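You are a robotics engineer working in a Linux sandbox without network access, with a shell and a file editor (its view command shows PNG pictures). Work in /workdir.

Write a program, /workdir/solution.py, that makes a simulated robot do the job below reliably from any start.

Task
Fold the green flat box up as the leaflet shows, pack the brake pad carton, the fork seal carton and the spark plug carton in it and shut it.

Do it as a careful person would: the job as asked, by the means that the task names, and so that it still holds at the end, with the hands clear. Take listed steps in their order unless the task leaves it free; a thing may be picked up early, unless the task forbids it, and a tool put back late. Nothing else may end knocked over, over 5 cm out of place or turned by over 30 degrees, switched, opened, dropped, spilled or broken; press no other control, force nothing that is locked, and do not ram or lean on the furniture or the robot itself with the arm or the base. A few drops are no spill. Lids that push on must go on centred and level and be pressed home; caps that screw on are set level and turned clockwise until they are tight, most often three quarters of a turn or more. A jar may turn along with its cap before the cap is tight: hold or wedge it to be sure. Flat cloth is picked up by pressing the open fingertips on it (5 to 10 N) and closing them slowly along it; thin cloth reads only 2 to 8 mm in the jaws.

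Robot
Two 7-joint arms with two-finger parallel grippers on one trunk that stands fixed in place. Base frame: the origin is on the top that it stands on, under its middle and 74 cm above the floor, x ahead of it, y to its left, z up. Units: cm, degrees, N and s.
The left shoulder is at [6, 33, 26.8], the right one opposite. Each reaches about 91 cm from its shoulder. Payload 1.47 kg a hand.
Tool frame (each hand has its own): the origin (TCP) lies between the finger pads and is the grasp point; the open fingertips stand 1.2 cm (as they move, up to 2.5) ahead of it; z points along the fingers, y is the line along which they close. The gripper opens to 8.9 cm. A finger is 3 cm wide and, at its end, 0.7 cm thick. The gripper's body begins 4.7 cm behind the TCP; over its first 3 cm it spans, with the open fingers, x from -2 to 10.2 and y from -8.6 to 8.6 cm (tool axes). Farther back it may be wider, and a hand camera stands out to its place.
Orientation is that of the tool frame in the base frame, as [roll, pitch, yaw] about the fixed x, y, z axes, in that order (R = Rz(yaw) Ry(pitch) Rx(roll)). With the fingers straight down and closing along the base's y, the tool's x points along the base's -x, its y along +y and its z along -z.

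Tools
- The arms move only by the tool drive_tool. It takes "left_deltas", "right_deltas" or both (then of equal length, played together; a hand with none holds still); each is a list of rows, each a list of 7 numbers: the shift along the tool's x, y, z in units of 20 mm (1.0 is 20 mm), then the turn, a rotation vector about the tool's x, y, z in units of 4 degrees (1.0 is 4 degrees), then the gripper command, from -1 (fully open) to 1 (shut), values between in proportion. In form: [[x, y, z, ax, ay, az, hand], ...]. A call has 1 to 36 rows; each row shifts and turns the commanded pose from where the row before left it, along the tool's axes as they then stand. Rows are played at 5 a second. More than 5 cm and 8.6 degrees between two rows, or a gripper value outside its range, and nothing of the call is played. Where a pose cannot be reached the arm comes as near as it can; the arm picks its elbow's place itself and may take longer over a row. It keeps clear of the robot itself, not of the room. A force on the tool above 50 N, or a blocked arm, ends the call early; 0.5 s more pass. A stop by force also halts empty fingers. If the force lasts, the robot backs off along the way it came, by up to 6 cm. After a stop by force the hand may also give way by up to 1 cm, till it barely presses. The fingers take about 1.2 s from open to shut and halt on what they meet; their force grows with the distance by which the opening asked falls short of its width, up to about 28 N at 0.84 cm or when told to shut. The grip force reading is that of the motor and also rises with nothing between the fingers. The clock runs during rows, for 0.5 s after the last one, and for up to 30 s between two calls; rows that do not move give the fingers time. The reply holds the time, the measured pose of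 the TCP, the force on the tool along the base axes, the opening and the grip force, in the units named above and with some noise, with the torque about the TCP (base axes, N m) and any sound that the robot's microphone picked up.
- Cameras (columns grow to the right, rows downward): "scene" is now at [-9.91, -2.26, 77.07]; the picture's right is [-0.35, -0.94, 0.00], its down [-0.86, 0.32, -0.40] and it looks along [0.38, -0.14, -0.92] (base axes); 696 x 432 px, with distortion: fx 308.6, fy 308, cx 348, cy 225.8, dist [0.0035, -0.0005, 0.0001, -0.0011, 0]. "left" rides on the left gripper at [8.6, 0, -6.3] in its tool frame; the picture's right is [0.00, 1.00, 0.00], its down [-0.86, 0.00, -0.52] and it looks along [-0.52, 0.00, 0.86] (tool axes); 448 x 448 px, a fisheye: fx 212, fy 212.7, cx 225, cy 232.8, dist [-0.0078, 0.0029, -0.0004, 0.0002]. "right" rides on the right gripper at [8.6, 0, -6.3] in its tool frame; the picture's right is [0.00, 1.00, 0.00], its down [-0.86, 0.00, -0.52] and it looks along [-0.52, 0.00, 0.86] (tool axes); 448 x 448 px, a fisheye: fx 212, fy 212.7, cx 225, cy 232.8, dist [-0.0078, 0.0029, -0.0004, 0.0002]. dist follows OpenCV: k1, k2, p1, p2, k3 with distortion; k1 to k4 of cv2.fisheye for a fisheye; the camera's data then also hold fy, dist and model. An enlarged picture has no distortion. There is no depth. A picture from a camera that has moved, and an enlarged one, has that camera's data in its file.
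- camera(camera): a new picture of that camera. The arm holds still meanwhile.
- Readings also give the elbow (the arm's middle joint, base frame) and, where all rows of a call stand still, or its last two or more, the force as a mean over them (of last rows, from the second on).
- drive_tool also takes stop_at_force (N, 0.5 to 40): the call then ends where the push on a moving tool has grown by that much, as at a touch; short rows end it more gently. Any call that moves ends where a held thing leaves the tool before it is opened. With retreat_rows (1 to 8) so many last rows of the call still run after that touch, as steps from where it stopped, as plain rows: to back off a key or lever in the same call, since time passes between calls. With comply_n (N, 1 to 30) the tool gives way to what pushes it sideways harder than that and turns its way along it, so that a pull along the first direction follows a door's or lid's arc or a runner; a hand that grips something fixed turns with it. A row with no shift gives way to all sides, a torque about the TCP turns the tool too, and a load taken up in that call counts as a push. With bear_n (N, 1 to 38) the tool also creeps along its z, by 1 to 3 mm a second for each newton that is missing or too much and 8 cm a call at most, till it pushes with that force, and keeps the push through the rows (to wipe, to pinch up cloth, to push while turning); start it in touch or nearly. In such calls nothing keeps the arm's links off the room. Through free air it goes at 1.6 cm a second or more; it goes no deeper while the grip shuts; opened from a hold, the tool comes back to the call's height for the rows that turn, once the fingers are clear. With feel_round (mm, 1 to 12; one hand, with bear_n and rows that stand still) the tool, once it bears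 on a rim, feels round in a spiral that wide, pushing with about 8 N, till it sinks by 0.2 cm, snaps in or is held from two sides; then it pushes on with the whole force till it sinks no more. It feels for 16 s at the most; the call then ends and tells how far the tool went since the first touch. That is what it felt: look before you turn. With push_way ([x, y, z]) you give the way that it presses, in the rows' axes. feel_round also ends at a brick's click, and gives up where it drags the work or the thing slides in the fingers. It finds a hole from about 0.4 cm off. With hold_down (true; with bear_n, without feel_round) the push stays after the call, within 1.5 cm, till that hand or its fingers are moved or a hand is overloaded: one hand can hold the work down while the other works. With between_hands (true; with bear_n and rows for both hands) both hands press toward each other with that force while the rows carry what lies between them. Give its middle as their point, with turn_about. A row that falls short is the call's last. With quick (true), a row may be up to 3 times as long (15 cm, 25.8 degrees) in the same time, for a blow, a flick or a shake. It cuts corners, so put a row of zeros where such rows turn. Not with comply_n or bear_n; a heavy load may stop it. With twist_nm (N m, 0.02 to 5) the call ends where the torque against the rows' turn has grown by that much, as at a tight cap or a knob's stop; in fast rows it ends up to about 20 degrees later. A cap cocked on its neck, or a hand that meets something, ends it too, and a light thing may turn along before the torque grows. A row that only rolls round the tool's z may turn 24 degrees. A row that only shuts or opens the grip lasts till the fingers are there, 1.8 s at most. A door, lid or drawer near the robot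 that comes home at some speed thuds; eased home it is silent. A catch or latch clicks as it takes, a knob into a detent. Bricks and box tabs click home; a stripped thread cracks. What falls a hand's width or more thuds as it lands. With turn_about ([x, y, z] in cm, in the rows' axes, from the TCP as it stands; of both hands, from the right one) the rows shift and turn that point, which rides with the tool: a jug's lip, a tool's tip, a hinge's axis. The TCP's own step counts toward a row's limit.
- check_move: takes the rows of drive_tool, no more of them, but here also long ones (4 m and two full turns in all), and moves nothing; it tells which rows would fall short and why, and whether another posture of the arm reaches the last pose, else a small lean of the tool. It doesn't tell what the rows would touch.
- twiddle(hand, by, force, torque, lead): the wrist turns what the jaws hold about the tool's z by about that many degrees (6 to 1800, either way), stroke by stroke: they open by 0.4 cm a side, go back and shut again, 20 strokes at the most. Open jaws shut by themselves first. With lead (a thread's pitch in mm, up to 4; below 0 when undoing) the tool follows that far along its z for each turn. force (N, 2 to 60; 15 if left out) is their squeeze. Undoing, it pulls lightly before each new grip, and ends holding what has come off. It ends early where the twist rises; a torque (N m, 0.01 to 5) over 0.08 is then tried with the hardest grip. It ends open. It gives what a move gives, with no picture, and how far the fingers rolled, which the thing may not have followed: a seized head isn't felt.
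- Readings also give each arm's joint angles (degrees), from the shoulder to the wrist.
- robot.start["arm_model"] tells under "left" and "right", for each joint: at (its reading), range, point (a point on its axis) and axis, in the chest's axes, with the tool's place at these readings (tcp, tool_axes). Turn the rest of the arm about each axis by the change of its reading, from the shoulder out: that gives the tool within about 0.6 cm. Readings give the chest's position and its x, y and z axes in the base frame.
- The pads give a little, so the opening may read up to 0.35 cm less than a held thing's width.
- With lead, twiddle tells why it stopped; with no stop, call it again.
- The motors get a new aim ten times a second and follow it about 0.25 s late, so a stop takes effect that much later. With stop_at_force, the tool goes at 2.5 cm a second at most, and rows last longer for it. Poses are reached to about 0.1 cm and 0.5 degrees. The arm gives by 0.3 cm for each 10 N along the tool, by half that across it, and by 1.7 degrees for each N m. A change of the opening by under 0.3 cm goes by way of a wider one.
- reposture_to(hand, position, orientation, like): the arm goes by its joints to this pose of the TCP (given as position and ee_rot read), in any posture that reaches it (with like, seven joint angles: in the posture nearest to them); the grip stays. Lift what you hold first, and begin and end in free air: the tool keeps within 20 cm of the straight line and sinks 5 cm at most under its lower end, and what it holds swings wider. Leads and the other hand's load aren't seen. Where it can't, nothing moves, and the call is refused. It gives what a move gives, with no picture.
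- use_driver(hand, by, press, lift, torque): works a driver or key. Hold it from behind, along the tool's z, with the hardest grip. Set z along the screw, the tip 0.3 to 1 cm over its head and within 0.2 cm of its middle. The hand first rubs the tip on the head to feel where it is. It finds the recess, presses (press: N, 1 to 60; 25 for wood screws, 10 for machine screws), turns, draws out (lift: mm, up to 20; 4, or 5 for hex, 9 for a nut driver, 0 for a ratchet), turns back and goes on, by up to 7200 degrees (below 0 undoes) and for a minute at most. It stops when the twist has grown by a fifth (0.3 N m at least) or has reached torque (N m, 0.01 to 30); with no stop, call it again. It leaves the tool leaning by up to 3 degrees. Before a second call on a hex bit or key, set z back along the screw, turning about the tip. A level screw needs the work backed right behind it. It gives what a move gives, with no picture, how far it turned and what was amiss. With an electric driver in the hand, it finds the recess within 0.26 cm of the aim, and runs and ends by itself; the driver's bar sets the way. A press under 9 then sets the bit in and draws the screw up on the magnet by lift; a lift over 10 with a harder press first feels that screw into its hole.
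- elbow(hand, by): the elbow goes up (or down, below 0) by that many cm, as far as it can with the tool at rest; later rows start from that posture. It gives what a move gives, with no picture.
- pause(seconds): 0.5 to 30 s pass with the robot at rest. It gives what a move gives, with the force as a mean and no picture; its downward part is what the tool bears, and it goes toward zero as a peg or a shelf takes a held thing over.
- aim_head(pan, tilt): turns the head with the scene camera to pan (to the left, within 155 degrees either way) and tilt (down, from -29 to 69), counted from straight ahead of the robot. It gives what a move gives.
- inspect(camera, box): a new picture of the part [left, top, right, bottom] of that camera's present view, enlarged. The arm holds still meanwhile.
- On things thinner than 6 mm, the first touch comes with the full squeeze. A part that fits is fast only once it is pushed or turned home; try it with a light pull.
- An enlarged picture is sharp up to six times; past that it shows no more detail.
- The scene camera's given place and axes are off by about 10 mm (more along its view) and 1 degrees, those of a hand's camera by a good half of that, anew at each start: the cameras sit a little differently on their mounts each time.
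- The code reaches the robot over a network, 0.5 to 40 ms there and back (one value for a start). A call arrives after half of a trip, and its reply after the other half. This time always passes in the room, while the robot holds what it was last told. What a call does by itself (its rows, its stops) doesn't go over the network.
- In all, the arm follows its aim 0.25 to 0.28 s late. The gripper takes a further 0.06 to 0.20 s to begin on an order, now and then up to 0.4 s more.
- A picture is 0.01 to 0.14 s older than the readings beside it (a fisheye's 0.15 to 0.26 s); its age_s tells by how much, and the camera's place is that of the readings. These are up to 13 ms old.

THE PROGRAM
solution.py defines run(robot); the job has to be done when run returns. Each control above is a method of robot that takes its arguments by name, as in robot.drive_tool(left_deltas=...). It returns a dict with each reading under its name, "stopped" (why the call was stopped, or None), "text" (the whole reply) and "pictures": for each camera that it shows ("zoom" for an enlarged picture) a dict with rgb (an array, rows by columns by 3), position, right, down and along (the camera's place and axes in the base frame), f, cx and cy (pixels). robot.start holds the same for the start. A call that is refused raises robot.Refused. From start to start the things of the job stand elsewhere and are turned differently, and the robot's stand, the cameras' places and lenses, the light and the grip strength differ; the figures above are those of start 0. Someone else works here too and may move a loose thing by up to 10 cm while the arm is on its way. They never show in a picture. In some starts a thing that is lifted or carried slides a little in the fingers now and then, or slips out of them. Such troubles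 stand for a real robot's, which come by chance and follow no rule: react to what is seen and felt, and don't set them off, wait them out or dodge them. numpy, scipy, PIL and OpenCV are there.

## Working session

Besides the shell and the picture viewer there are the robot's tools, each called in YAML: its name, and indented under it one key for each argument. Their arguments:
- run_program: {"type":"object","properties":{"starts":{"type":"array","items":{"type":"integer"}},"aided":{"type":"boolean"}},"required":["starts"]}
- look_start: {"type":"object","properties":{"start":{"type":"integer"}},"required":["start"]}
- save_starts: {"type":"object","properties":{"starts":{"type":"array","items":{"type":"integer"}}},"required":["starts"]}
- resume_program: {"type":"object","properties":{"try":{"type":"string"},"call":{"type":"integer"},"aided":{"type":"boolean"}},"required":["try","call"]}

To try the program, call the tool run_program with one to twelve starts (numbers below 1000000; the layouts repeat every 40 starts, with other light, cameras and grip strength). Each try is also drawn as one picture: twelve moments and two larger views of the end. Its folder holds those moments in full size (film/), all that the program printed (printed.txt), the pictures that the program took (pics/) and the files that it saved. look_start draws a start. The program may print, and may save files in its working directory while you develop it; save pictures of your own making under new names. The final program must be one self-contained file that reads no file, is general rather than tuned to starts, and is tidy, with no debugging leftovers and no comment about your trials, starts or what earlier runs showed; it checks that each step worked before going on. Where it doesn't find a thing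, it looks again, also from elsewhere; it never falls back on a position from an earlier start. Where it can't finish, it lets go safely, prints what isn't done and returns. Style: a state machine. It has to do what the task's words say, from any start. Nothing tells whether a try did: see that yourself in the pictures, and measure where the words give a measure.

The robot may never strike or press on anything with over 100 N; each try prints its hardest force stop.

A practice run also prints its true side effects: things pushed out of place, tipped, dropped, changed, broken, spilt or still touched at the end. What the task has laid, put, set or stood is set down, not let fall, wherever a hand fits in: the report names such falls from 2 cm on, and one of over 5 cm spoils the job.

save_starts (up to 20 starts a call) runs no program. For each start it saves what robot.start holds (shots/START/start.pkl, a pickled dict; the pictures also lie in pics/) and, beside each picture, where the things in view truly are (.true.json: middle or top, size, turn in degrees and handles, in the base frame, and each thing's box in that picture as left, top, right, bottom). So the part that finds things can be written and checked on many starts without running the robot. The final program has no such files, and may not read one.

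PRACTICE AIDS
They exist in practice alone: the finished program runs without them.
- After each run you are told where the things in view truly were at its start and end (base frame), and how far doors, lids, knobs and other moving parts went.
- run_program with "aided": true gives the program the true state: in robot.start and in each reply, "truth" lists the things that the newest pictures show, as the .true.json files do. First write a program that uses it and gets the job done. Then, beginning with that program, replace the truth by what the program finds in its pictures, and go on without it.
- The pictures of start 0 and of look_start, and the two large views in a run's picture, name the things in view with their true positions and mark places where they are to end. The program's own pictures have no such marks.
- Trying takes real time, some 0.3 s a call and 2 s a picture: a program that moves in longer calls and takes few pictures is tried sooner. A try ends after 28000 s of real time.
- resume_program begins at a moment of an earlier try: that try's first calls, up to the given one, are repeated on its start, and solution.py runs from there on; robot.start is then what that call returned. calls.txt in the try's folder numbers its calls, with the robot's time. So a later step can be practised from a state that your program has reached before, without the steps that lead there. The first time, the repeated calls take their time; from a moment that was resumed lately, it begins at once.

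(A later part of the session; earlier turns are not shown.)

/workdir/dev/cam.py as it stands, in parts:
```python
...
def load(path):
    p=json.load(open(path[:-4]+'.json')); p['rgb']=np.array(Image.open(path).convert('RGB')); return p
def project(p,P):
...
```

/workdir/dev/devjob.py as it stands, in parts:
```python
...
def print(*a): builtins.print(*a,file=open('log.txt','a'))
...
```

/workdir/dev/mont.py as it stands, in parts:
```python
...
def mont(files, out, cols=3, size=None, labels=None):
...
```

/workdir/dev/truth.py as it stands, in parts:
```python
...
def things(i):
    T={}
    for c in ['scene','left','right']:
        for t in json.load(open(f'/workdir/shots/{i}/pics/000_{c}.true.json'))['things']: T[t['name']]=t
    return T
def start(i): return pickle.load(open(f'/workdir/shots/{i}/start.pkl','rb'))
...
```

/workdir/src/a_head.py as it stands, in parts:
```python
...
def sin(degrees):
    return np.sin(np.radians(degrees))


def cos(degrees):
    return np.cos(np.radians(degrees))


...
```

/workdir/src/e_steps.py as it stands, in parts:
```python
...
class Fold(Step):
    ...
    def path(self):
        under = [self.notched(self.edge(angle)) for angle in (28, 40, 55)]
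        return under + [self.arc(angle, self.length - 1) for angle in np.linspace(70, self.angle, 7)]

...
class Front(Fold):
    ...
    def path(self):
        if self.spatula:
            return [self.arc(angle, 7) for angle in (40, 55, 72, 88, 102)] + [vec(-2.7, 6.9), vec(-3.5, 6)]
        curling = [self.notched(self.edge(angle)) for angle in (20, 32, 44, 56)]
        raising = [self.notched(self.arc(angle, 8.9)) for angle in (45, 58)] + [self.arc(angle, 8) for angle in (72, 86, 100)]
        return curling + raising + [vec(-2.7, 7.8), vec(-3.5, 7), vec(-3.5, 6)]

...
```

```bash
cd /workdir; cat src/g_job.py
```

```text
# ---------------------------------------------------------------- the job

LEANS = 0, 22       # of a hand that holds a carton


@dataclass(eq=False)
class Carton:
    name: str
    size: tuple             # length, width and height
    berth: tuple            # where it goes on the box's floor, lengthwise along X
    place: np.ndarray = None
    boxed: bool = False     # it lies on the box's floor
    packed: bool = False

    @property
    def symmetry(self):
        return 90 if self.size[0] == self.size[1] else 180

    def grasp(self, level, lean):
        """The pose that holds the carton across its width, in its own frame."""
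        return fingers_at(vec(0, 0, level + 0.45 + 1.5 * sin(lean)), attitude(0, lean, 180), self.size[1])

    def outline(self):
        length, width, _ = self.size
        return to_base(self.place, mirrored([(length / 2, -width / 2), (length / 2, width / 2)], 0))


@dataclass
class Carriage:
    """How a carton is taken somewhere: the grasp, and the arm's postures above and at both ends."""
    hand: str
    lean: float
    turned: float
    start: np.ndarray
    goal: np.ndarray
    end: np.ndarray
    level: float


class Job:
    """A state machine: each state is a method that gives the next one."""
    patience, squeezes, drag = 8, (0.5, 0.), 19

    def __init__(self, robot):
        self.body = Body(robot)
        self.cartons = [Carton('fork seal carton', (5., 5., 2.), (-4.7, 2.)),
                        Carton('spark plug carton', (8.8, 2.5, 2.3), (3.2, 3.8)),
                        Carton('brake pad carton', (7.8, 5., 2.2), (2.7, -2.1))]
        self.place = self.chart = self.agenda = self.stance = self.held = self.load = None
        self.slack, self.done, self.begun, self.setbacks, self.calibrated = np.zeros(3), [], set(), 0, False

    def run(self):
        state = self.survey
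        while state:
            try:
                state = state()
            except (Trouble, self.body.robot.Refused) as trouble:
                print(f'{state.__name__}: {trouble}')
                self.setbacks += 1
                state = None if state == self.finish else self.recover if self.setbacks <= self.patience else self.finish

    # ------------------------------------------------------------ states

    def plan(self):
        if sum(len(steps) for _, steps in STAGES) == len(self.done):
            return self.finish
        self.agenda = self.chart.plan(self.done, self.place)
        step, way = self.agenda[0]
        if len(way) == 1 and self.choose(step).room > -0.5:
            return self.clear_way if self.in_the_way() else self.fold if self.calibrated else self.calibrate
        return self.clear_way if self.in_the_way() else self.slide

    def clear_way(self):
        """Set a carton aside that lies where the card is going to be."""
        self.let_go()
        self.park(self.in_the_way()[0])
        return self.plan

    def slide(self):
        """Slide the card to where the next step is done: under shut fingers while flat, later by a side."""
        self.let_go()
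        step, corners = self.agenda[0]
        body = self.body
        if not self.done:
            corners = np.c_[corners[:, :2], np.full(len(corners), self.place[2])]
        outline = outline_before(step)
        hand, grip, postures, count = self.best_grip(straightened(body.room, outline, [self.place, *corners]))
        body.enter(hand, postures)
        self.look([hand])
        way = straightened(body.room, outline, [self.place, *corners])[:count]
        poses = [placed(place, grip) for place in way]
        if self.done:
            body.move(hand, [(poses[0][0] + UP * 6, poses[0][1], 3.5), (*poses[0][:2], 3.5), poses[0]])
            body.move(hand, poses, 2)
            body.move(hand, [(None, None, 3.5)])
        else:
            self.bear_on(hand, poses[0], 11)
            for leg in np.array_split(np.diff(way, axis=0), len(way) // 8 + 1):
                body.shift(hand, leg.sum(0) * [1, 1, 0], 1.2)
                body.press(hand, [(-UP, 11)])
        body.rise(hand)
        self.place = way[-1]
        self.look([hand])
        return self.plan

    def fold(self):
        """Do the next step of the leaflet."""
        step = self.agenda[0][0]
        if step.hold is None:
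            return self.pack
        if not self.stay_for(step):
            self.let_go()
            self.stance = stance = self.choose(step)
            holder = OTHER[stance.worker]
            self.body.travel({holder: stance.hold_posture, stance.worker: stance.posture})
            planned = self.place
            self.look(HANDS)
            if norm(self.place[:2] - planned[:2]) > 2 or abs(wrap(self.place[2] - planned[2])) > 5:
                return self.plan
            self.bear_on(holder, fingers_at(to_base(self.place, step.hold), stance.hold), step.weight,
                         -step.brace * heading(self.place[2] + step.away))
            self.held = holder, step.hold
        self.slack = np.zeros(3)
        step.perform(self)
        self.check(step)
        self.done.append(step)
        return self.plan

    def pack(self):
        self.let_go()
        for carton in self.cartons:
            if not carton.packed:
                carriage = self.carriage(carton, self.berths(carton, self.place), 0, CARD)
                if carriage:
                    carton.packed = self.transfer(carton, carriage)
                else:
                    self.park(carton)
                return self.pack
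        self.done.append(self.agenda[0][0])
        return self.plan

    def recover(self):
        self.let_go()
        self.look_round()
        return self.plan

    def finish(self):
        self.let_go()
        for _, steps in STAGES:
            for step in steps:
                if step not in self.done:
                    print('not done:', step.name)
        return None

    # ------------------------------------------------------------ looking

    def viewpoint(self, hand, target, spin):
        """A posture from which a hand's camera looks down on a point, with the last joint at an angle; or None."""
        arm = self.body.arms[hand]
        shares, swings = (part.ravel() for part in np.meshgrid((0, 0.1, 0.2, 0.3, 0.4, -0.2), (0, 12, -12, 25, -25)))
        spots = arm.foot + spun((target - arm.foot) * (1 - shares[:, None]), swings) + 21 * UP
        (postures,), slack = arm.follow([(spots, attitude(azimuth(spots - arm.foot) + 180))])
        postures[:, 6] = spin
        fit = np.minimum(slack, self.body.room.clearance(self.body.balls(hand, postures), self.body.level)) > 2
        return postures[fit][norm(spots[fit] - target).argmin()] if fit.any() else None

    def calibrate(self):
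        """Look at the card from all round, to learn how the cameras sit on the hands."""
        for hand in HANDS:
            spins = sorted((-110, 0, 110), reverse=self.body.joints(hand)[6] > 0)
            for spin, spot in zip(spins, ((-7, 0, 0), (0, 17, 0), (7, 0, 0))):
                posture = self.viewpoint(hand, to_base(self.place, vec(*spot)), spin)
                if posture is not None:
                    self.body.enter(hand, posture[None])
                    self.look([hand])
        self.calibrated = True
        return self.plan

    # ------------------------------------------------------------ hands on the card

    def choose(self, step):
        return stances(self.body, step, self.place[None], (0., 25., -25.))[0]

    def stay_for(self, step):
        """Bring the working hand to the next step while the other keeps its hold, if there is room for that."""
        if not self.held or norm(self.held[1] - step.hold) > 5.1:
            return False
        body, holder = self.body, self.held[0]
        worker, best = OTHER[holder], Stance()
        for variant, swivel in itertools.product(step.variants, (0., 25., -25.)):
            room, postures, balls = reach(body, worker, [placed(self.place, pose) for pose in step.keys(variant)], swivel)
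            room = min(room, gap_between(balls, body.balls(holder, body.joints(holder))).min() + 1)
            if room > best.room:
                best = Stance(room, worker, variant, postures[0])
        route = best.room > 2 and body.route(worker, body.joints(worker), best.posture, body.joints(holder))
        if not route:
            return False
        for posture in route:
            body.swing(worker, posture)
        self.stance = best
        return self.weigh(holder, step.weight, -step.brace * heading(self.place[2] + step.away))

    def bear_on(self, hand, pose, force, brace=np.zeros(2)):
        """Set shut fingers on the card and press it on the table, pushing aside with no more than the brace."""
        position, rotation, _ = pose
        position = position + UP * (np.abs(rotation[2, :2]) @ [1.5, TIP])
        self.body.move(hand, [(position + UP * CLEAR, rotation, 0.), (position + UP * 0.6, None, None)])
        self.body.shift(hand, self.body.lag(hand) - 1.1 * UP, 0.2)
        if not self.weigh(hand, force, brace):
            raise Trouble('the card is not where it was seen')

    def weigh(self, hand, force, brace):
        self.body.press(hand, [(-UP, force), (heading(0.), brace[0]), (heading(90.), brace[1])])
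        return self.body.force(hand)[2] > 0.7 * force

    def let_go(self):
        if self.load:
            self.deliver()
        for hand in sorted(HANDS, key=lambda hand: bool(self.held) and hand == self.held[0]):
            self.body.rise(hand)
        self.held = None

    def approach(self, poses, step=3.):
        """Bring the working hand through free air, and note by how much it falls short there."""
        self.work(poses, step)
        self.slack = self.body.lag(self.stance.worker)

    def work(self, poses, step=1.):
        """Move the working hand through poses of the box frame."""
        poses = [placed(self.place, pose) for pose in poses]
        self.body.move(self.stance.worker, [(position + self.slack, *rest) for position, *rest in poses], step)

    def tip(self):
        """The middle between the working hand's fingertips, in the box frame."""
        position, rotation = self.body.pose(self.stance.worker)
        return from_base(self.place, position + rotation[:, 2] * finger_length(self.body.opening(self.stance.worker)))

    def best_grip(self, way):
        """The hand, grip and posture that take the card farthest along a way, and how far that is."""
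        best = (0, 0), None
        for hand, arm in self.body.arms.items():
            if self.done:
                sides = [np.sign(step.crease[0]) for step in STAGES[0][1] if step in self.done]
                grips = [fingers_at(vec(side * (SIDE_X + 0.2), y, 2.6), attitude(towards, lean, 180))
                         for side in sides for y in (3, -3) for towards in (90, -90) for lean in (0, 25)]
            else:
                inward = azimuth(arm.foot - way[0] * [1, 1, 0]) - way[0][2]
                grips = [fingers_at(vec(0, 6, CARD), attitude(inward, lean, camera))
                         for lean in (0, 25) for camera in (180, 90, -90)]
            for grip, spin in itertools.product(grips, (0, 360, -360)):
                poses = [placed(way[0], (grip[0] + UP * CLEAR, *grip[1:]))] + [placed(place, grip) for place in way[::2]]
                start = arm.guess(*poses[0][:2]) + spin * np.eye(7)[6]
                if abs(start[6]) > 340:
                    continue
                rooms, postures = [], []
                for pose in poses:
                    (start,), slack = arm.follow([pose], q=start)
                    postures.append(start)
                    rooms.append(min(slack, self.body.room.clearance(arm.balls(start))))
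                    if rooms[-1] < 0.5:
                        break
                count = len(way) if rooms[-1] >= 0.5 else 2 * len(rooms) - 5
                merit = count, min(min(rooms), AMPLE) - abs(postures[0][6] - self.body.joints(hand)[6]) / 200
                if count > 1 and merit > best[0]:
                    best = merit, (hand, grip, np.array(postures), count + 4 * (count == len(way)))
        if best[1] is None:
            raise Trouble('no arm can slide the box on')
        return best[1]

    # ------------------------------------------------------------ cartons

    def swept(self):
        """Points of the table that the card, or a hand beside it, is going to pass over."""
        points, place = [], self.place
        for step, corners in self.agenda:
            outline = outline_before(step)
            way = straightened(self.body.room, outline, [place, *corners])
            points.append(to_base(way[::2, None], np.r_[outline, outline * 0.6, outline * 0.2]).reshape(-1, 3))
            points.append(to_base(way[-1], np.array([position - back * rotation[:, 2] for variant in step.variants
                                                     for position, rotation, _ in step.keys(variant) for back in (-3, 6)])))
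            place = corners[-1]
        return np.concatenate(points)[:, :2]

    def in_the_way(self):
        swept = self.swept()
        return [carton for carton in self.cartons if not carton.packed and distances(carton.outline()[:, :2], swept).min() < 3]

    def grasp_room(self, hand, carton, places, level, lean):
        """The room that an arm has to hold a carton at places, and its postures above and at them."""
        position, rotation, width = placed(places, carton.grasp(level, lean))
        room, postures, _ = reach(self.body, hand, [(position + UP * CLEAR, rotation, width), (position, rotation, width)])
        return np.minimum(room, AMPLE) - lean / 20, postures

    def berths(self, carton, place):
        """The two ways in which a carton can lie at its berth."""
        spot = to_base(place, vec(*carton.berth, 0))
        return np.array([[*spot[:2], place[2] + flip] for flip in (0, 180)])

    def parking(self, carton):
        """Free places for a carton, and their costs: near it and in reach of an arm that can pack it, if possible."""
        room, box = self.body.room, next(corners[-1] for step, corners in self.agenda if step.hold is None)
        spots = np.stack(np.meshgrid(np.arange(12, 76, 3.), np.arange(-90, 91, 3.), [0.]), -1).reshape(-1, 3)
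        others = np.array([other.place[:2] for other in self.cartons if other is not carton])
        free = np.min([room.inside(spots) - 5, room.distance(spots + UP) - 8,
                       distances(spots[:, :2], self.swept()).min(1) - 8, distances(spots[:, :2], others).min(1) - 12], 0)
        costs = norm(spots[:, :2] - carton.place[:2]) / 60 + np.maximum(2 - free, 0) / 2
        chosen = np.flatnonzero((free > -1) & (np.min([norm(spots - foot) for foot in room.feet], 0) < 72))
        places = np.concatenate([spots[chosen] + [0, 0, yaw] for yaw in range(0, 360, 45)])
        later = np.full(len(places), NO_ROOM)
        for hand, lean in itertools.product(HANDS, LEANS):
            inside = self.grasp_room(hand, carton, self.berths(carton, box), CARD, lean)[0].max()
            if inside > 0:
                here = self.grasp_room(hand, carton, places, 0, lean)[0]
                later = np.maximum(later, np.minimum(inside, np.maximum(here, np.roll(here, len(places) // 2))))
        return places, np.tile(costs[chosen], 8) + np.clip(2.5 - later, 0, 3) + 3 * (later < 0)

    def carriage(self, carton, goals, costs, level):
        """The best way to take a carton to one of the goals, or None."""
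        others = np.concatenate([other.outline() for other in self.cartons if other is not carton])[:, :2]
        places = carton.place + np.outer(np.arange(0, 360, carton.symmetry), UP)
        fingers = to_base(places[:, None], np.outer([-1, 1], [0, carton.size[1] / 2 + 1.5, 0]))[..., :2]
        spare = 2 * distances(fingers, others).min((1, 2)) - 2
        best, merit = None, -np.inf
        for hand, lean in itertools.product(HANDS, LEANS):
            picks, starts = self.grasp_room(hand, carton, places, CARD * carton.boxed, lean)
            i = np.minimum(picks, spare).argmax()
            if picks[i] < -1:
                continue
            drops, ends = self.grasp_room(hand, carton, goals, level, lean)
            merits = np.where(drops > -0.5, (np.minimum(picks[i], spare[i]) + drops) / 2 - costs, -np.inf)
            k = merits.argmax()
            if merits[k] > merit:
                best, merit = Carriage(hand, lean, places[i, 2] - carton.place[2], starts[:, i], goals[k], ends[:, k], level), merits[k]
        return best

    def park(self, carton):
        places, costs = self.parking(carton)
        carriage = len(places) and self.carriage(carton, places, costs, 0.)
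        if not carriage:
            raise Trouble(f'no arm can set the {carton.name} aside')
        self.transfer(carton, carriage)

    def transfer(self, carton, carriage):
        """Pick a carton up and set it down; tells whether it was still where it had been seen."""
        body, hand, width = self.body, carriage.hand, carton.size[1]
        body.enter(hand, np.r_[carriage.start, carriage.end])
        for height, allowed in ((3.5, 3), (0.6, 1.5)):
            known = carton.place
            self.look_at(carton, hand)
            if norm(carton.place[:2] - known[:2]) > allowed or abs(carton.place[2] - known[2]) > 20:
                return False
            position, rotation, _ = placed(carton.place + carriage.turned * UP, carton.grasp(CARD * carton.boxed, carriage.lean))
            body.move(hand, [(position + UP * 3.5, rotation, width + 2.8), (position + UP * height, None, None)])
        body.move(hand, [(position + body.lag(hand), None, width + 1.4), (None, None, 0.)], carrying=True)
        if abs(body.opening(hand) - width) > 0.7:
            body.move(hand, [(None, None, min(body.opening(hand) + 1.5, OPEN))])
            raise Trouble(f'the {carton.name} is not in the fingers')
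        self.load = carton, carriage
        self.deliver()
        return True

    def deliver(self):
        """Take the carton that a hand holds to its goal, lower it until it stands, and let go of it."""
        (carton, carriage), body = self.load, self.body
        hand, width = carriage.hand, carton.size[1]
        body.call('pause', seconds=1)
        if body.opening(hand) < width - 0.7:
            self.load = None
            raise Trouble(f'the {carton.name} has slipped out')
        body.rise(hand, carrying=True)
        body.travel({hand: carriage.end[0]})
        position, rotation, _ = placed(carriage.goal, carton.grasp(carriage.level, carriage.lean))
        body.move(hand, [(position + UP * 8, rotation, None), (position + UP * 1.6, None, None)], carrying=True)
        body.shift(hand, body.lag(hand) * [1, 1, 0], carrying=True)
        if body.opening(hand) < width - 0.7:
            raise Trouble(f'the {carton.name} is no longer in the fingers')
        body.touch(hand, (position[2] - 0.3 - body.pose(hand)[0][2]) * UP, 4)
        body.move(hand, [(None, None, width + 0.8), (None, None, None)])
        carton.place, self.load = carriage.goal, None
        body.rise(hand)
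```

```bash
cd /workdir; cat dev/devjob.py dev/fake.py dev/mk.sh dev/mkr.py dev/tplan.py dev/rooms.py dev/truth.py dev/cam.py dev/mont.py dev/ed.py dev/g2.py dev/r1.py
```

```text
import pickle,time
T0=time.time()
np.set_printoptions(precision=2, suppress=True, linewidth=220)
import builtins
def print(*a): builtins.print(*a,file=open('log.txt','a'))
ALL=[s for _,ss in STAGES for s in ss]
def short(n): return ''.join(w[0] for w in n.split()).upper()
class Dev(Job):
    two=1; last={}; n=0; MAXCALLS=900; MAXTIME=2000; rep=[]; patience=0; START=0; DONE=[]; PLAN=None; STOP=None; LEAF=None
    def __init__(s,robot):
        super().__init__(robot); s.T={}; s.note(robot.start); call=s.body.call; s.shots=[]
        def c(tool,**k):
            r=call(tool,**k); s.note(r); s.n+=1
            if s.n>s.MAXCALLS or time.time()-T0>s.MAXTIME: raise SystemExit('too many calls')
            if r.get('stopped'): print('   STOP',r['stopped'][11:85])
            for l in r['text'].split('\n'):
                if 'out of reach' in l or not l.startswith(('left','right','clock','chest','head','taken','stopped','stops')): print('   TEXT',l[:140])
            if r.get('pictures'):
                pickle.dump(dict(pictures=r['pictures'],truth=dict(s.T),now=r.get('truth'),reading={k:v for k,v in s.body.reading.items() if k not in('pictures','truth')},done=[x.name for x in s.done],model={k:v for k,v in robot.start.items() if k not in('pictures','truth')}),open(f'shot{len(s.shots):03d}.pkl','wb')); s.shots.append(0)
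            return r
        s.body.call=c
    def note(s,r):
        for t in r.get('truth') or []: s.T[t['name']]=t
    def at(s,n): t=s.T[n]; return vec(*t['centre'][:2],t['yaw'])
    def survey(s):
        s.done=[x for n in s.DONE for x in ALL if short(x.name)==n]
        s.body.room=dev_room(s.START,s.body,s.LEAF)
        if s.done or 'green flat box' not in s.T:
            for h in ('scene','left','right'): s.body.call('camera',camera=h)
        s.place=s.at('green flat box')
        for c in s.cartons:
            c.place=s.at(c.name) if c.name in s.T else vec(*s.CARTONS[c.name])
            c.packed='C' in s.DONE
        if s.PLAN:
            class Fixed:
                def plan(_,done,place):
                    out=[]
                    for n,way in s.PLAN:
                        x=next(x for x in ALL if short(x.name)==n)
                        if x in done: continue
                        way=np.array(way,float)
                        if not out and norm(way[-1,:2]-place[:2])<2.5 and abs(wrap(way[-1,2]-place[2]))<6: way=way[-1:]
                        out.append((x,way))
                    return out
            s.chart=Fixed()
        else: s.chart=Chart(s.body,s.place[2])
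        return s.plan
    def plan(s):
        if s.done and short(s.done[-1].name)==s.STOP: return None
        n=super().plan(); s.rep=s.rep+[(n.__name__,len(s.done))]
        if s.rep.count(s.rep[-1])>7: raise SystemExit('loop')
        print(f"t{s.body.reading['clock']:.0f} #{s.n} ==",n.__name__,s.agenda[0][0].name if s.agenda else '',s.place); return n
    def look(s,hands):
        s.body.call('pause',seconds=0.5)
        for h in hands: s.body.call('camera',camera=h)
        p=s.at('green flat box'); s.place=vec(*p[:2],s.place[2]+wrap(p[2]-s.place[2]))
    def look_at(s,c,h):
        s.body.call('camera',camera=h); p=s.at(c.name); c.place=vec(*p[:2],c.place[2]+wrap(p[2]-c.place[2]))
    def check(s,step):
        s.body.call('pause',seconds=0.5)
        for h in HANDS: s.body.call('camera',camera=h)
    def watch(s,tag):
        if tag=='pinched':
            c=to_base(s.place,vec(0,6,0)); s.body.call('aim_head',pan=float(azimuth(c)),tilt=float(min(68,np.degrees(np.arctan2(72,norm(c))))))
        else: s.body.call('camera',camera='scene')
        s.log(tag)
    def latched(s): return s.T['green flat box inner wall']['now']>75
    def shut(s): return s.T['green flat box lid']['now']>82 and s.T['green flat box back wall']['now']>80
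    def look_round(s):
        s.look(('scene','left','right'))
        for c in s.cartons: c.place=s.at(c.name)
    def log_weight(s,h): s.body.call('pause',seconds=1.5); print('   weight',s.body.force(h))
    def angles(s):
        b=s.T['green flat box']
        return f"d{from_base(s.place,vec(*b['centre']))[:2].round(1)} t{b['tilt']} "+' '.join(f"{short(n[15:])}={t['now']:.0f}" for n,t in sorted(s.T.items()) if 'now' in t and abs(t['now']-s.last.get(n,0))>1.5 and not s.last.update({n:t['now']}))
    def log(s,tag,other=None):
        h=s.stance.worker; R=turn(UP,-s.place[2])
        if other:
            p,Q=s.body.pose(other); tag+=str(from_base(s.place,p+Q[:,2]*2.45-Q[:,0]*1.5).round(1))
        print(re.sub(r'\.(?=[ \]])| +(?= )|(?<=\[) ','',f"  {tag:8s} t{s.body.reading['clock']:.0f} {h[0]} tip{s.tip().round(1)} F{(R@s.body.force(h)).round(0)} H{(R@s.body.force(OTHER[h])).round(0)} w{s.body.opening(h):.1f} | "+s.angles()).replace(' w0.0','').replace(' t0 ',' '))

def ticket(tag):
    import os
    for i in range(99):
        try: os.mkdir(f'/tmp/ticket_{tag}_{i}'); return i
        except FileExistsError: pass
"""Kinematic dry run of the whole state machine: python dev/fake.py START..."""
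import sys,time,os,pickle; sys.path.insert(0,'/workdir/dev')
import truth
exec(''.join(open(f'/workdir/src/{n}.py').read() for n in('a_head','b_arm','c_body','e_steps','f_plan','g_job'))+open('/workdir/dev/rooms.py').read())
np.set_printoptions(precision=0,suppress=True,linewidth=200)
def short(n): return ''.join(w[0] for w in n.split()).upper()
class Fake:
    class Refused(Exception): pass
    def __init__(s,i):
        s.start=truth.start(i); s.arms={h:Arm(s.start,h) for h in HANDS}; s.q={h:np.array(s.start[h+'_joint angles'],float) for h in HANDS}
        s.aim={h:s.arms[h].frames(s.q[h])[:2] for h in HANDS}; s.w={h:8.9 for h in HANDS}; s.t=0; s.worst=[]; s.tag=''; s.grasp=None; s.n=0
    def reply(s):
        r={'heard':'click','stopped':None,'clock':s.t}; s.n+=1
        for h in HANDS:
            p,R=s.arms[h].frames(s.q[h])[:2]
            r.update({h+'_position':p,h+'_ee_rot':Rotation.from_matrix(R).as_euler('xyz',degrees=True),h+'_force':[0,0,20],h+'_gripper_width':max(s.w[h],s.grasp or 0),h+'_joint angles':s.q[h]})
        return r
    def check(s,h,miss=0):
        b=s.arms[h].balls(s.q[h]); g=gap_between(b,s.arms[OTHER[h]].balls(s.q[OTHER[h]])); c=s.room.clearance(b)
        lim=np.minimum(s.q[h]-s.arms[h].low,s.arms[h].high-s.q[h]).min()
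        if g<-1.5 or c<-0.5 or miss>0.3 or lim<0: s.worst.append((s.tag,h,round(float(g),1),round(float(c),1),round(float(miss),1),round(float(lim))))
    def reposture_to(s,hand,position,orientation,like):
        like=np.array(like); d=np.abs(like-s.q[hand]).max(); s.t+=1+d/45
        for q in np.linspace(s.q[hand],like,6)[1:]: s.q[hand]=q; s.check(hand)
        s.aim[hand]=s.arms[hand].frames(like)[:2]; return s.reply()
    def drive_tool(s,left_deltas=None,right_deltas=None,**k):
        for h,rows in (('left',left_deltas),('right',right_deltas)):
            for j,r in enumerate(rows or []):
                p,R=s.aim[h]; assert norm(np.array(r[:3]))*2<=5 and norm(np.array(r[3:6]))*4<=8.6
                s.aim[h]=p+R@np.array(r[:3])*2,R@Rotation.from_rotvec(np.array(r[3:6])*4,degrees=True).as_matrix(); s.w[h]=(1-r[6])*4.45
                if j%3==2 or j==len(rows)-1: s.q[h],miss=s.arms[h].solve(*s.aim[h],s.q[h]); s.check(h,miss)
                s.t+=0.2
        s.t+=0.5; return s.reply()
    def camera(s,camera): return s.reply()
    def pause(s,seconds): s.t+=seconds; return s.reply()
class Dry(Job):
    patience=0; two=1
    def finish(s): pass
    def survey(s):
        i=s.i; T=truth.things(i); at=lambda n:vec(*T[n]['centre'][:2],T[n]['yaw'])
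        s.body.room=s.body.robot.room=dev_room(i,s.body,T['box leaflet']['centre'][:2] if 'box leaflet' in T else None)
        s.place=at('green flat box'); s.body.press=lambda *a,**k:True
        for c in s.cartons: c.place=at(c.name)
        f=f'/tmp/chart{i}.pkl'; t=time.time()
        if os.environ.get('FIX'):
            exec(open(f'/tmp/plan{i}.py').read(),globals()); ALL=[x for _,ss in STAGES for x in ss]
            class Fixed:
                def plan(_,done,place):
                    out=[]
                    for n,way in PLAN:
                        x=next(x for x in ALL if short(x.name)==n)
                        if x in done: continue
                        way=np.array(way,float)
                        if not out and norm(way[-1,:2]-place[:2])<2.5 and abs(wrap(way[-1,2]-place[2]))<6: way=way[-1:]
                        out.append((x,way))
                    return out
            ch=Fixed()
        elif os.path.exists(f):
            d=pickle.load(open(f,'rb')); ch=Chart.__new__(Chart); ch.__dict__=d; ch.body=s.body; ch.costs={x:d['costs'][x.name] for _,ss in STAGES for x in ss}
        else:
            ch=Chart(s.body,s.place[2]); pickle.dump({**ch.__dict__,'body':None,'costs':{x.name:c for x,c in ch.costs.items()}},open(f,'wb'))
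        s.chart=ch; s.out=f'start {i} {s.place} chart {time.time()-t:.0f}s:'; s.k=0; return s.plan
    def plan(s):
        n=super().plan(); s.k+=1; assert s.k<40,s.out
        s.body.robot.tag=n.__name__+' '+short(s.agenda[0][0].name)
        if n==s.fold: s.out+=' '+short(s.agenda[0][0].name)
        elif n==s.slide: s.out+=f' ->{s.agenda[0][1][-1]}'
        return n
    def transfer(s,c,k):
        s.body.robot.grasp=c.size[1]; r=super().transfer(c,k); s.body.robot.grasp=None
        s.out+=f' {c.name[0]}:{k.hand[0]}'+('' if k.level else f'{c.place[:2]}')
        return r
    def bear_on(s,*a): s.out+='.'; super().bear_on(*a)
    def look(s,hands): pass
    def look_at(s,c,h): pass
    def check(s,step): pass
    def recover(s): pass
    def latched(s): return True
    def look_round(s): pass
    def shut(s): return True
    def log(s,*t): pass
    def watch(s,t): pass
    def log_weight(s,h): pass
def bite(self,job):
    job.approach([self.pose(job.stance.variant, self.length + 1.2, z, 0) for z in (0.7,)]); job.body.robot.t+=12; return False
Fold.bite=bite; Fold.resisted=lambda *a:True
if __name__=='__main__':
  for i in map(int,sys.argv[1:]):
    t=time.time(); r=Fake(i); j=Dry(r); j.i=i
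    try: j.run()
    except AssertionError as e: print('LOOP')
    w={}
    for x in r.worst: w[x[:2]]=min(w.get(x[:2],x),x,key=lambda y:min(y[2],y[3],-y[4],y[5]))
    print(j.out,f'| done {len(j.done)} robot {r.t:.0f}s calls {r.n} cpu {time.time()-t:.0f}s',list(w.values()),flush=True)
#!/bin/bash
cd /workdir; cat src/a_head.py src/b_arm.py src/c_body.py src/e_steps.py src/f_plan.py src/g_job.py dev/rooms.py dev/devjob.py dev/$1.py > solution.py; python -m py_compile solution.py
"""python dev/mkr.py 'extra code' START... : writes dev/r1.py with the fixed plans of these starts"""
import sys; sys.path.insert(0,'/workdir/dev'); import truth
out='PLANS={}\n'
for i in map(int,sys.argv[2:]):
    T=truth.things(i); leaf=T['box leaflet']['centre'][:2] if 'box leaflet' in T else None
    cart={n:T[n]['centre'][:2]+[T[n]['yaw']] for n in T if n.endswith('carton')}
    out+=open(f'/tmp/plan{i}.py').read()+f"PLANS[{i}]=({T['green flat box']['centre'][:2]},{leaf},{cart},PLAN)\n"
out+='''def run(robot):
    box=next((t['centre'][:2] for t in robot.start['truth'] if t['name']=='green flat box'),[0,0])
    Dev.START=min(PLANS,key=lambda i:norm(vec(*PLANS[i][0])-box)); Dev.patience=2
'''+'\n'.join('    '+l for l in sys.argv[1].split('\n'))+'''
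    _,Dev.LEAF,Dev.CARTONS,Dev.PLAN=PLANS[Dev.START]
    Dev(robot).run()
'''
open('/workdir/dev/r1.py','w').write(out)
import sys,time; sys.path.insert(0,'/workdir/dev')
import truth
exec(''.join(open(f'/workdir/src/{n}.py').read() for n in('a_head','b_arm','c_body','e_steps','f_plan'))+open('/workdir/dev/rooms.py').read())
np.set_printoptions(precision=0,suppress=True,linewidth=200)
class R: pass
for i in map(int,sys.argv[1:]):
    r=R(); r.start=truth.start(i); T=truth.things(i); b=Body(r); b.room=dev_room(i,b,T['box leaflet']['centre'][:2] if 'box leaflet' in T else None)
    t=time.time(); box=T['green flat box']; ch=Chart(b,box['yaw']); t1=time.time()
    try: pl=ch.plan([],vec(*box['centre'][:2],box['yaw']))
    except Trouble as e: print(i,e,{s.name:int(np.isfinite(c).sum()) for s,c in ch.costs.items()}); continue
    o=f"start {i} {box['centre'][:2]} {box['yaw']} {t1-t:.0f}s {time.time()-t1:.0f}s"
    for s,way in pl:
        st=stances(b,s,way[-1:])[0]
        if len(way)>1: o+=f'\n   -> {way[-1]} ({len(way)})'
        o+=f" {''.join(w[0] for w in s.name.split()).upper()}:{st.worker[0]}{st.room:.1f}"
    print(o,flush=True)
    open(f'/tmp/plan{i}.py','w').write('PLAN='+repr([(''.join(w[0] for w in s.name.split()).upper(),way.tolist()) for s,way in pl])+'\n')
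def dev_room(i,body,leaf=None):
    feet=[a.foot for a in body.arms.values()]
    if i in (0,11,23,25): return Room(-45.,vec(-100,-25),vec(62,54),vec(56,2.9,-45),feet)
    if i in (7,9): return Room(90.,vec(-100,-54),vec(58,26),vec(-13,30,90),feet)
    if i in (15,16,19,24,27,31,36): return Room(90.,vec(-100,-47),vec(42,30),vec(-19,14,90),feet)
    if i==12: return Room(45.,vec(-60,-32),vec(105,48),vec(33,77,45),feet)
    return Room(-45.,vec(-70,-25),vec(90,54),vec(*(leaf or (68,-12)),-45),feet)
import json,pickle,numpy as np
def things(i):
    T={}
    for c in ['scene','left','right']:
        for t in json.load(open(f'/workdir/shots/{i}/pics/000_{c}.true.json'))['things']: T[t['name']]=t
    return T
def start(i): return pickle.load(open(f'/workdir/shots/{i}/start.pkl','rb'))
def Rz(a):
    a=np.radians(a); c,s=np.cos(a),np.sin(a); return np.array([[c,-s,0],[s,c,0],[0,0,1]])
import numpy as np, cv2, json
from PIL import Image
def load(path):
    p=json.load(open(path[:-4]+'.json')); p['rgb']=np.array(Image.open(path).convert('RGB')); return p
def project(p,P):
    P=np.asarray(P,float)-np.array(p['position'])
    x=P@np.array(p['right']); y=P@np.array(p['down']); z=P@np.array(p['along'])
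    f=p['f']; fy=p.get('fy',f)
    if p.get('model')=='fisheye':
        r=np.hypot(x,y); th=np.arctan2(r,z); k=p['dist']
        td=th*(1+k[0]*th**2+k[1]*th**4+k[2]*th**6+k[3]*th**8); s=td/np.maximum(r,1e-9)
        u,v=x*s,y*s; ok=th<1.1
    else:
        ok=z>1; z=np.maximum(z,1e-3); u,v=x/z,y/z
        if 'dist' in p:
            k1,k2,p1,p2,k3=p['dist']; r2=u*u+v*v; ok&=r2<3; g=1+k1*r2+k2*r2**2+k3*r2**3
            u,v=u*g+2*p1*u*v+p2*(r2+2*u*u), v*g+p1*(r2+2*v*v)+2*p2*u*v
    return np.stack([p['cx']+f*u,p['cy']+fy*v],-1),ok
def ortho(p,c,yaw,xr,yr,res,z=0.):
    xs=np.arange(xr[0],xr[1],res); ys=np.arange(yr[1],yr[0],-res)
    X,Y=np.meshgrid(xs,ys); a=np.radians(yaw)
    P=np.stack([c[0]+X*np.cos(a)-Y*np.sin(a),c[1]+X*np.sin(a)+Y*np.cos(a),X*0+z],-1)
    uv,ok=project(p,P); uv[~ok]=-10
    return cv2.remap(p['rgb'],uv[...,0].astype('f4'),uv[...,1].astype('f4'),cv2.INTER_CUBIC)
import sys
from PIL import Image, ImageDraw
def mont(files, out, cols=3, size=None, labels=None):
    ims=[Image.open(f).convert('RGB') if isinstance(f,str) else f for f in files]
    if size: ims=[i.resize(size, Image.LANCZOS) for i in ims]
    w=max(i.width for i in ims); h=max(i.height for i in ims)
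    rows=(len(ims)+cols-1)//cols
    M=Image.new('RGB',(w*cols,h*rows))
    for k,i in enumerate(ims):
        M.paste(i,((k%cols)*w,(k//cols)*h))
        if labels: ImageDraw.Draw(M).text(((k%cols)*w+3,(k//cols)*h+3),str(labels[k]),fill=(255,255,0))
    M.save(out)
if __name__=='__main__':
    mont(sys.argv[3:],sys.argv[1],int(sys.argv[2]),labels=[f.split('/')[-1] for f in sys.argv[3:]])
def sub(p,pairs):
    p='/workdir/'+p; s=open(p).read()
    for a,b in pairs:
        assert s.count(a)==1,(p,a,s.count(a)); s=s.replace(a,b)
    open(p,'w').write(s)
def between(p,a,b,new):
    p='/workdir/'+p; s=open(p).read(); i=s.index(a); j=s.index(b,i) if b else len(s); open(p,'w').write(s[:i]+new+s[j:])
def run(robot):
    import pickle
    b=Body(robot); pics=[dict(p,name=n) for n,p in robot.start['pictures'].items()]; T={t['name']:t for t in robot.start['truth']}
    for pan in (-135,-45,45,135):
        r=b.call('aim_head',pan=pan,tilt=62); print(list(r['pictures']),r['clock']); pics+=[dict(p,name=n) for n,p in r['pictures'].items()]; T.update({t['name']:t for t in r['truth']})
    pickle.dump((pics,T,{k:v for k,v in robot.start.items() if k not in('pictures','truth')}),open('survey.pkl','wb'))
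    if abs(T['green flat box']['centre'][0]-64)<2 and T['green flat box']['centre'][1]>40:
        b.room=dev_room(12,b); out=[]
        for h,p,az,lean in (('left',(22,2,16),10,62),('right',(22,-2,18),-10,50),('left',(8,17,22),55,45),('right',(8,-17,22),-55,45),('right',(-2,-17,22),-70,25),('left',(14,10,30),40,20)):
            try:
                q,room=b.arms[h].follow([(vec(*p),attitude(az,lean,180))]); print(h,p,room)
                b.enter(h,q); b.call('pause',seconds=.5); out.append(b.call('camera',camera=h)['pictures'][h])
            except Exception as e: print(e)
        pickle.dump(out,open('mast.pkl','wb'))
PLANS={}
PLAN=[('RS', [[45.0, -57.0, -42.0], [45.0, -54.0, -42.0], [45.0, -51.0, -42.0], [42.0, -48.0, -42.0], [39.0, -45.0, -42.0], [36.0, -42.0, -42.0], [33.0, -39.0, -42.0]]), ('LS', [[33.0, -39.0, -42.0], [33.0, -39.0, -52.0], [33.0, -39.0, -62.0]]), ('RFE', [[33.0, -39.0, -62.0]]), ('LBE', [[33.0, -39.0, -62.0]]), ('LFE', [[33.0, -39.0, -62.0], [33.0, -39.0, -52.0], [33.0, -39.0, -42.0], [33.0, -39.0, -32.0], [33.0, -39.0, -22.0], [33.0, -36.0, -22.0], [33.0, -36.0, -12.0], [33.0, -36.0, -2.0], [33.0, -36.0, 8.0], [33.0, -36.0, 18.0], [33.0, -36.0, 28.0], [36.0, -33.0, 28.0], [39.0, -30.0, 28.0], [42.0, -27.0, 28.0]]), ('RBE', [[42.0, -27.0, 28.0]]), ('FW', [[42.0, -27.0, 28.0]]), ('RLW', [[42.0, -27.0, 28.0]]), ('LLW', [[42.0, -27.0, 28.0], [42.0, -24.0, 28.0], [42.0, -24.0, 18.0], [42.0, -24.0, 8.0], [39.0, -21.0, 8.0], [39.0, -21.0, -2.0]]), ('LF', [[39.0, -21.0, -2.0]]), ('C', [[39.0, -21.0, -2.0]]), ('L', [[39.0, -21.0, -2.0]])]
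PLANS[8]=([45.3, -57.2],[75.3, -17.6],{'brake pad carton': [38.1, -23.2, 88.0], 'fork seal carton': [49.4, -25.4, -25.0], 'spark plug carton': [31.3, -40.5, 74.0]},PLAN)
PLAN=[('LS', [[48.0, -66.0, -75.0], [45.0, -63.0, -75.0], [45.0, -60.0, -75.0], [45.0, -57.0, -75.0], [45.0, -54.0, -75.0], [45.0, -51.0, -75.0], [42.0, -48.0, -75.0], [39.0, -45.0, -75.0], [36.0, -42.0, -75.0]]), ('RS', [[36.0, -42.0, -75.0]]), ('RFE', [[36.0, -42.0, -75.0]]), ('RBE', [[36.0, -42.0, -75.0]]), ('LFE', [[36.0, -42.0, -75.0], [36.0, -42.0, -85.0], [36.0, -39.0, -85.0], [36.0, -39.0, -95.0], [36.0, -36.0, -95.0], [36.0, -36.0, -105.0], [36.0, -33.0, -105.0], [36.0, -30.0, -105.0], [36.0, -30.0, -115.0], [36.0, -27.0, -115.0], [36.0, -27.0, -125.0], [36.0, -24.0, -125.0], [36.0, -21.0, -125.0], [36.0, -21.0, -135.0], [36.0, -18.0, -135.0]]), ('LBE', [[36.0, -18.0, -135.0]]), ('FW', [[36.0, -18.0, -135.0]]), ('RLW', [[36.0, -18.0, -135.0]]), ('LLW', [[36.0, -18.0, -135.0], [39.0, -18.0, -135.0], [39.0, -18.0, -145.0], [39.0, -18.0, -155.0], [39.0, -18.0, -165.0], [39.0, -18.0, -175.0], [39.0, -18.0, -185.0]]), ('LF', [[39.0, -18.0, -185.0]]), ('C', [[39.0, -18.0, -185.0]]), ('L', [[39.0, -18.0, -185.0]])]
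PLANS[33]=([48.3, -64.9],None,{'brake pad carton': [49.5, -15.5, -108.0], 'fork seal carton': [36.7, -31.5, 80.0], 'spark plug carton': [36.5, -46.3, 159.0]},PLAN)
def run(robot):
    box=next((t['centre'][:2] for t in robot.start['truth'] if t['name']=='green flat box'),[0,0])
    Dev.START=min(PLANS,key=lambda i:norm(vec(*PLANS[i][0])-box)); Dev.patience=2
    Dev.patience=2; Dev.MAXTIME=2700
    k=ticket('b%d'%Dev.START); Front.spatula=bool(k%2); print('ticket',k)
    _,Dev.LEAF,Dev.CARTONS,Dev.PLAN=PLANS[Dev.START]
    Dev(robot).run()
```

```bash
cd /workdir; export OMP_NUM_THREADS=1 OPENBLAS_NUM_THREADS=1; (python dev/tplan.py 8 > /tmp/p8.log 2>&1 &) ; (python dev/tplan.py 33 > /tmp/p33.log 2>&1 &); python - <<'E'
import pickle,sys; sys.path.insert(0,'dev')
import numpy as np, cv2
from PIL import Image
from mont import mont
from cam import project
P=pickle.load(open('runs/060_start12/mast.pkl','rb'))
ims=[]
for p in P:
    im=p['rgb'].copy(); print(np.round(p['position'],1))
    for z in (0,10,20,30,40):
        a=np.radians(np.arange(0,360,12)); pts=np.c_[4.5*np.cos(a),4.5*np.sin(a),0*a+z]
        uv,ok=project(p,pts)
        for u in uv[ok]: cv2.circle(im,tuple(np.int32(u)),1,(255,0,0) if z%20==0 else (0,0,255),-1)
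    ims.append(Image.fromarray(im))
mont(ims,'view/mast.png',3)
E
```

```text
[23.5  2.2 26.7]
[21.4 -1.8 28.6]
[ -3.8 -12.1  31.3]
```

View /workdir/view/mast.png

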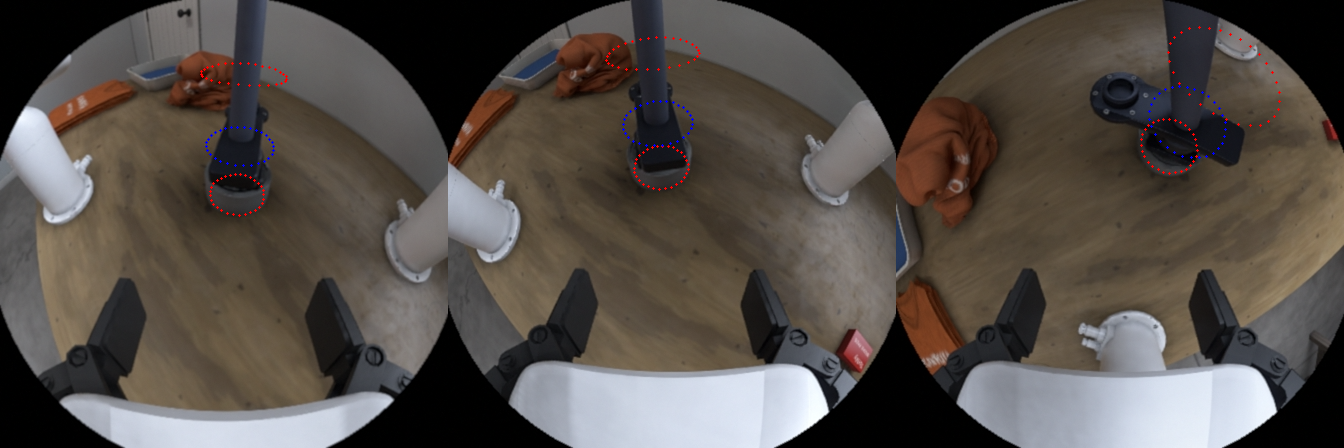

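```bash
cd /workdir; python - <<'E'
import pickle,sys; sys.path.insert(0,'dev')
import numpy as np, cv2
from PIL import Image
from mont import mont
from cam import project
P=pickle.load(open('runs/060_start12/mast.pkl','rb'))
ims=[]
for p,(x0,y0) in zip(P,((160,60),(130,40),(175,30))):
    S=3
    im=cv2.resize((255*(p['rgb'][y0:y0+170,x0:x0+180]/255.)**0.6).astype('u1'),None,fx=S,fy=S,interpolation=cv2.INTER_CUBIC)
    def dr(pts,c):
        uv,ok=project(p,pts)
        for u in uv[ok]: cv2.circle(im,tuple(np.int32((u-[x0,y0]+.5)*S)),1,c,-1)
    a=np.radians(np.arange(0,360,12))
    dr(np.c_[4.6*np.cos(a),4.6*np.sin(a),0*a],(255,0,0))
    dr(np.c_[4.6*np.cos(a),4.6*np.sin(a),0*a+6],(255,255,0))
    for z in (15,22): dr(np.c_[2*np.cos(a),2*np.sin(a),0*a+z],(0,255,0))
    ims.append(Image.fromarray(im))
mont(ims,'view/mast.png',3)
E
```

```text
(no output)
```

View /workdir/view/mast.png

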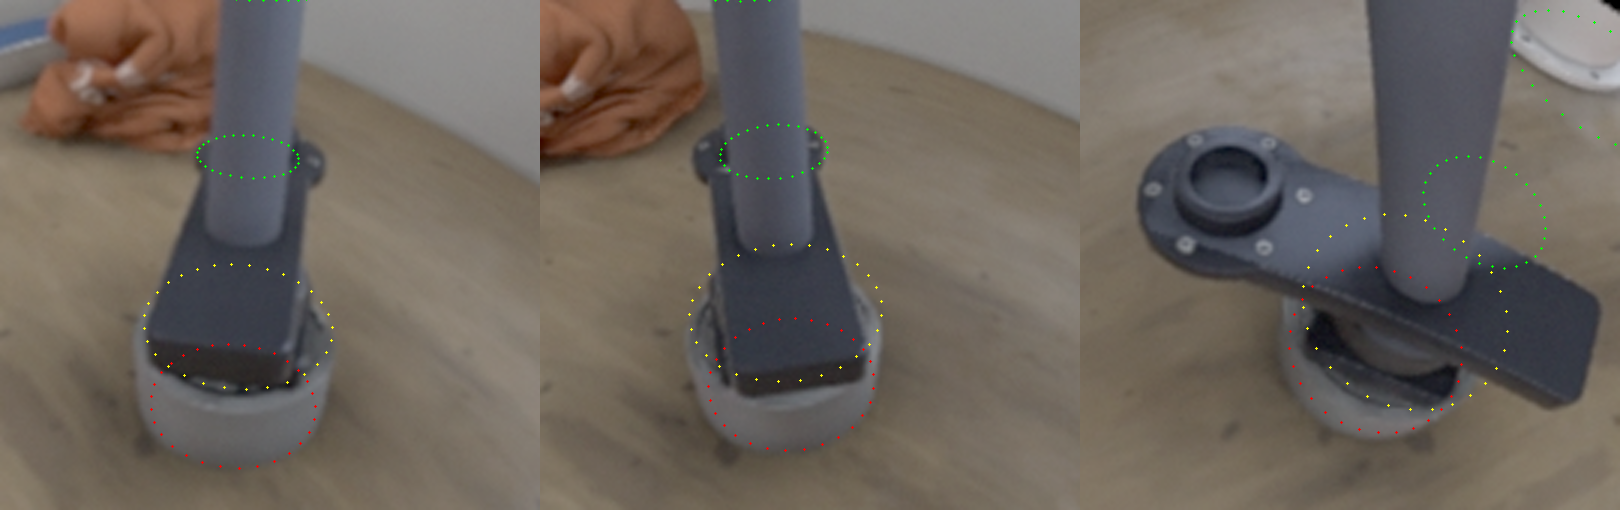

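```bash
cd /workdir; python - <<'E'
import pickle,sys; sys.path.insert(0,'dev')
import numpy as np, cv2
from scipy.optimize import least_squares
from cam import project
P=pickle.load(open('runs/060_start12/mast.pkl','rb'))
off=np.array(((160,60),(130,40),(175,30)))
def tri(pts):
    f=lambda X:np.concatenate([project(P[i],X[None])[0][0]-((np.array(u)-[540*i,0])/3+off[i]) for i,u in pts])
    r=least_squares(f,[0,0,10.]); return r.x.round(1),r.fun.round(1)
print('pole base',tri([(0,(243,228)),(1,(772,236)),(2,(1425,275))]))
print('plate front',tri([(0,(222,347)),(1,(800,366)),(2,(1590,350))]))
print('plate front lower',tri([(0,(222,380)),(1,(800,392))]))
print('rear',tri([(0,(262,140)),(1,(755,130)),(2,(1140,185))]))
# pole edges
for i,pts in ((0,[(220,5),(303,5)]),(1,[(716,5),(800,5)]),(2,[(1368,5),(1515,5)])):
    print(i,[((np.array(u)-[540*i,0])/3+off[i]) for u in pts])
for x in (0,-1,-2,-3):
  for i in (0,2): print(x,i,[project(P[i],np.array([[x,0,z]]))[0][0].round(0) for z in (20,23,26,29)])
E
python - <<'E'
import sys; sys.path.insert(0,'/workdir/dev')
import truth,numpy as np
for i in range(40):
    T=truth.things(i); print(i,[(n[0],np.round(T[n]['centre'][:2]).astype(int).tolist(),int(T[n]['yaw'])) for n in T if n.endswith('carton') or n=='green flat box'], np.round(truth.start(i)['pictures']['scene']['position'])) if i in (0,11,23,25,7,9,12,15,16,19,24,27,31,36) else 0
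E
```

```text
pole base (array([-0.5, -0.3, 10.4]), array([-2.5,  3.4, -0.8, -1.9,  0.4, -2.6]))
plate front (array([ 6.8, -0.1, 10.1]), array([-2. ,  2.3,  0.8, -2.3,  0.1, -0.7]))
plate front lower (array([ 6.4, -0. ,  8. ]), array([-1.7,  1.9,  1.1, -2.3]))
rear (array([-11.6,  -0.2,   9.6]), array([-0.1,  3.4, -2.2, -2. ,  0.2, -1.4]))
0 [array([233.33333333,  61.66666667]), array([261.        ,  61.66666667])]
1 [array([188.66666667,  41.66666667]), array([216.66666667,  41.66666667])]
2 [array([271.        ,  31.66666667]), array([320.        ,  31.66666667])]
0 0 [array([244.,  73.]), array([245.,  47.]), array([246.,  21.]), array([247.,  -6.])]
0 2 [array([334.,  70.]), array([354.,  46.]), array([379.,  16.]), array([410., -18.])]
-1 0 [array([245.,  70.]), array([246.,  46.]), array([247.,  20.]), array([248.,  -5.])]
-1 2 [array([322.,  63.]), array([340.,  38.]), array([362.,   6.]), array([391., -32.])]
-2 0 [array([246.,  68.]), array([247.,  45.]), array([248.,  20.]), array([249.,  -4.])]
-2 2 [array([309.,  57.]), array([324.,  30.]), array([345.,  -4.]), array([370., -45.])]
-3 0 [array([247.,  66.]), array([248.,  44.]), array([249.,  20.]), array([250.,  -4.])]
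-3 2 [array([295.,  51.]), array([309.,  23.]), array([326., -13.]), array([347., -56.])]
0 [('g', [26, -28], -58), ('b', [20, -5], -177), ('f', [22, 7], 25), ('s', [8, -10], -66)] [-10.  -2.  77.]
7 [('g', [30, 40], 124), ('b', [35, 10], -21), ('f', [13, 9], 113), ('s', [24, 3], -145)] [-10.   3.  77.]
9 [('g', [26, 42], 58), ('b', [33, 14], -35), ('f', [5, 12], -44), ('s', [24, 1], -148)] [-11.   5.  78.]
11 [('g', [32, -32], -69), ('b', [22, -6], -16), ('f', [9, -11], -138), ('s', [21, 11], 39)] [-9. -2. 78.]
12 [('g', [64, 49], 6), ('b', [39, 28], -144), ('f', [44, 44], 59), ('s', [54, 25], 116)] [-9.  5. 80.]
15 [('g', [32, 23], 68), ('b', [32, 3], -164), ('f', [11, 5], -50), ('s', [26, -11], 24)] [-9.  2. 78.]
16 [('g', [32, 18], 62), ('b', [26, -8], -91), ('f', [9, 2], -58), ('s', [11, -6], -2)] [-10.   1.  77.]
19 [('g', [28, 25], 102), ('b', [12, 3], 26), ('f', [22, -2], 27), ('s', [35, -7], 117)] [-10.   2.  77.]
23 [('g', [29, -33], -34), ('b', [25, 3], 61), ('f', [9, -16], -144), ('s', [12, -8], -28)] [-10.  -2.  77.]
24 [('g', [24, 20], 87), ('b', [11, -9], 168), ('f', [21, -13], -74), ('s', [30, -1], -178)] [-9.  2. 78.]
25 [('g', [30, -31], -70), ('b', [11, 1], -57), ('f', [22, 1], -43), ('s', [22, -14], -141)] [-11.  -3.  77.]
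27 [('g', [24, 24], 66), ('b', [6, -11], 138), ('f', [12, 5], -8), ('s', [22, -8], 25)] [-10.   1.  77.]
31 [('g', [30, 19], 92), ('b', [18, -14], 179), ('f', [0, -10], -66), ('s', [31, -4], 71)] [-10.   2.  77.]
36 [('g', [32, 26], 71), ('b', [29, 0], 153), ('f', [13, 5], 66), ('s', [16, -7], -21)] [-10.   2.  77.]
```

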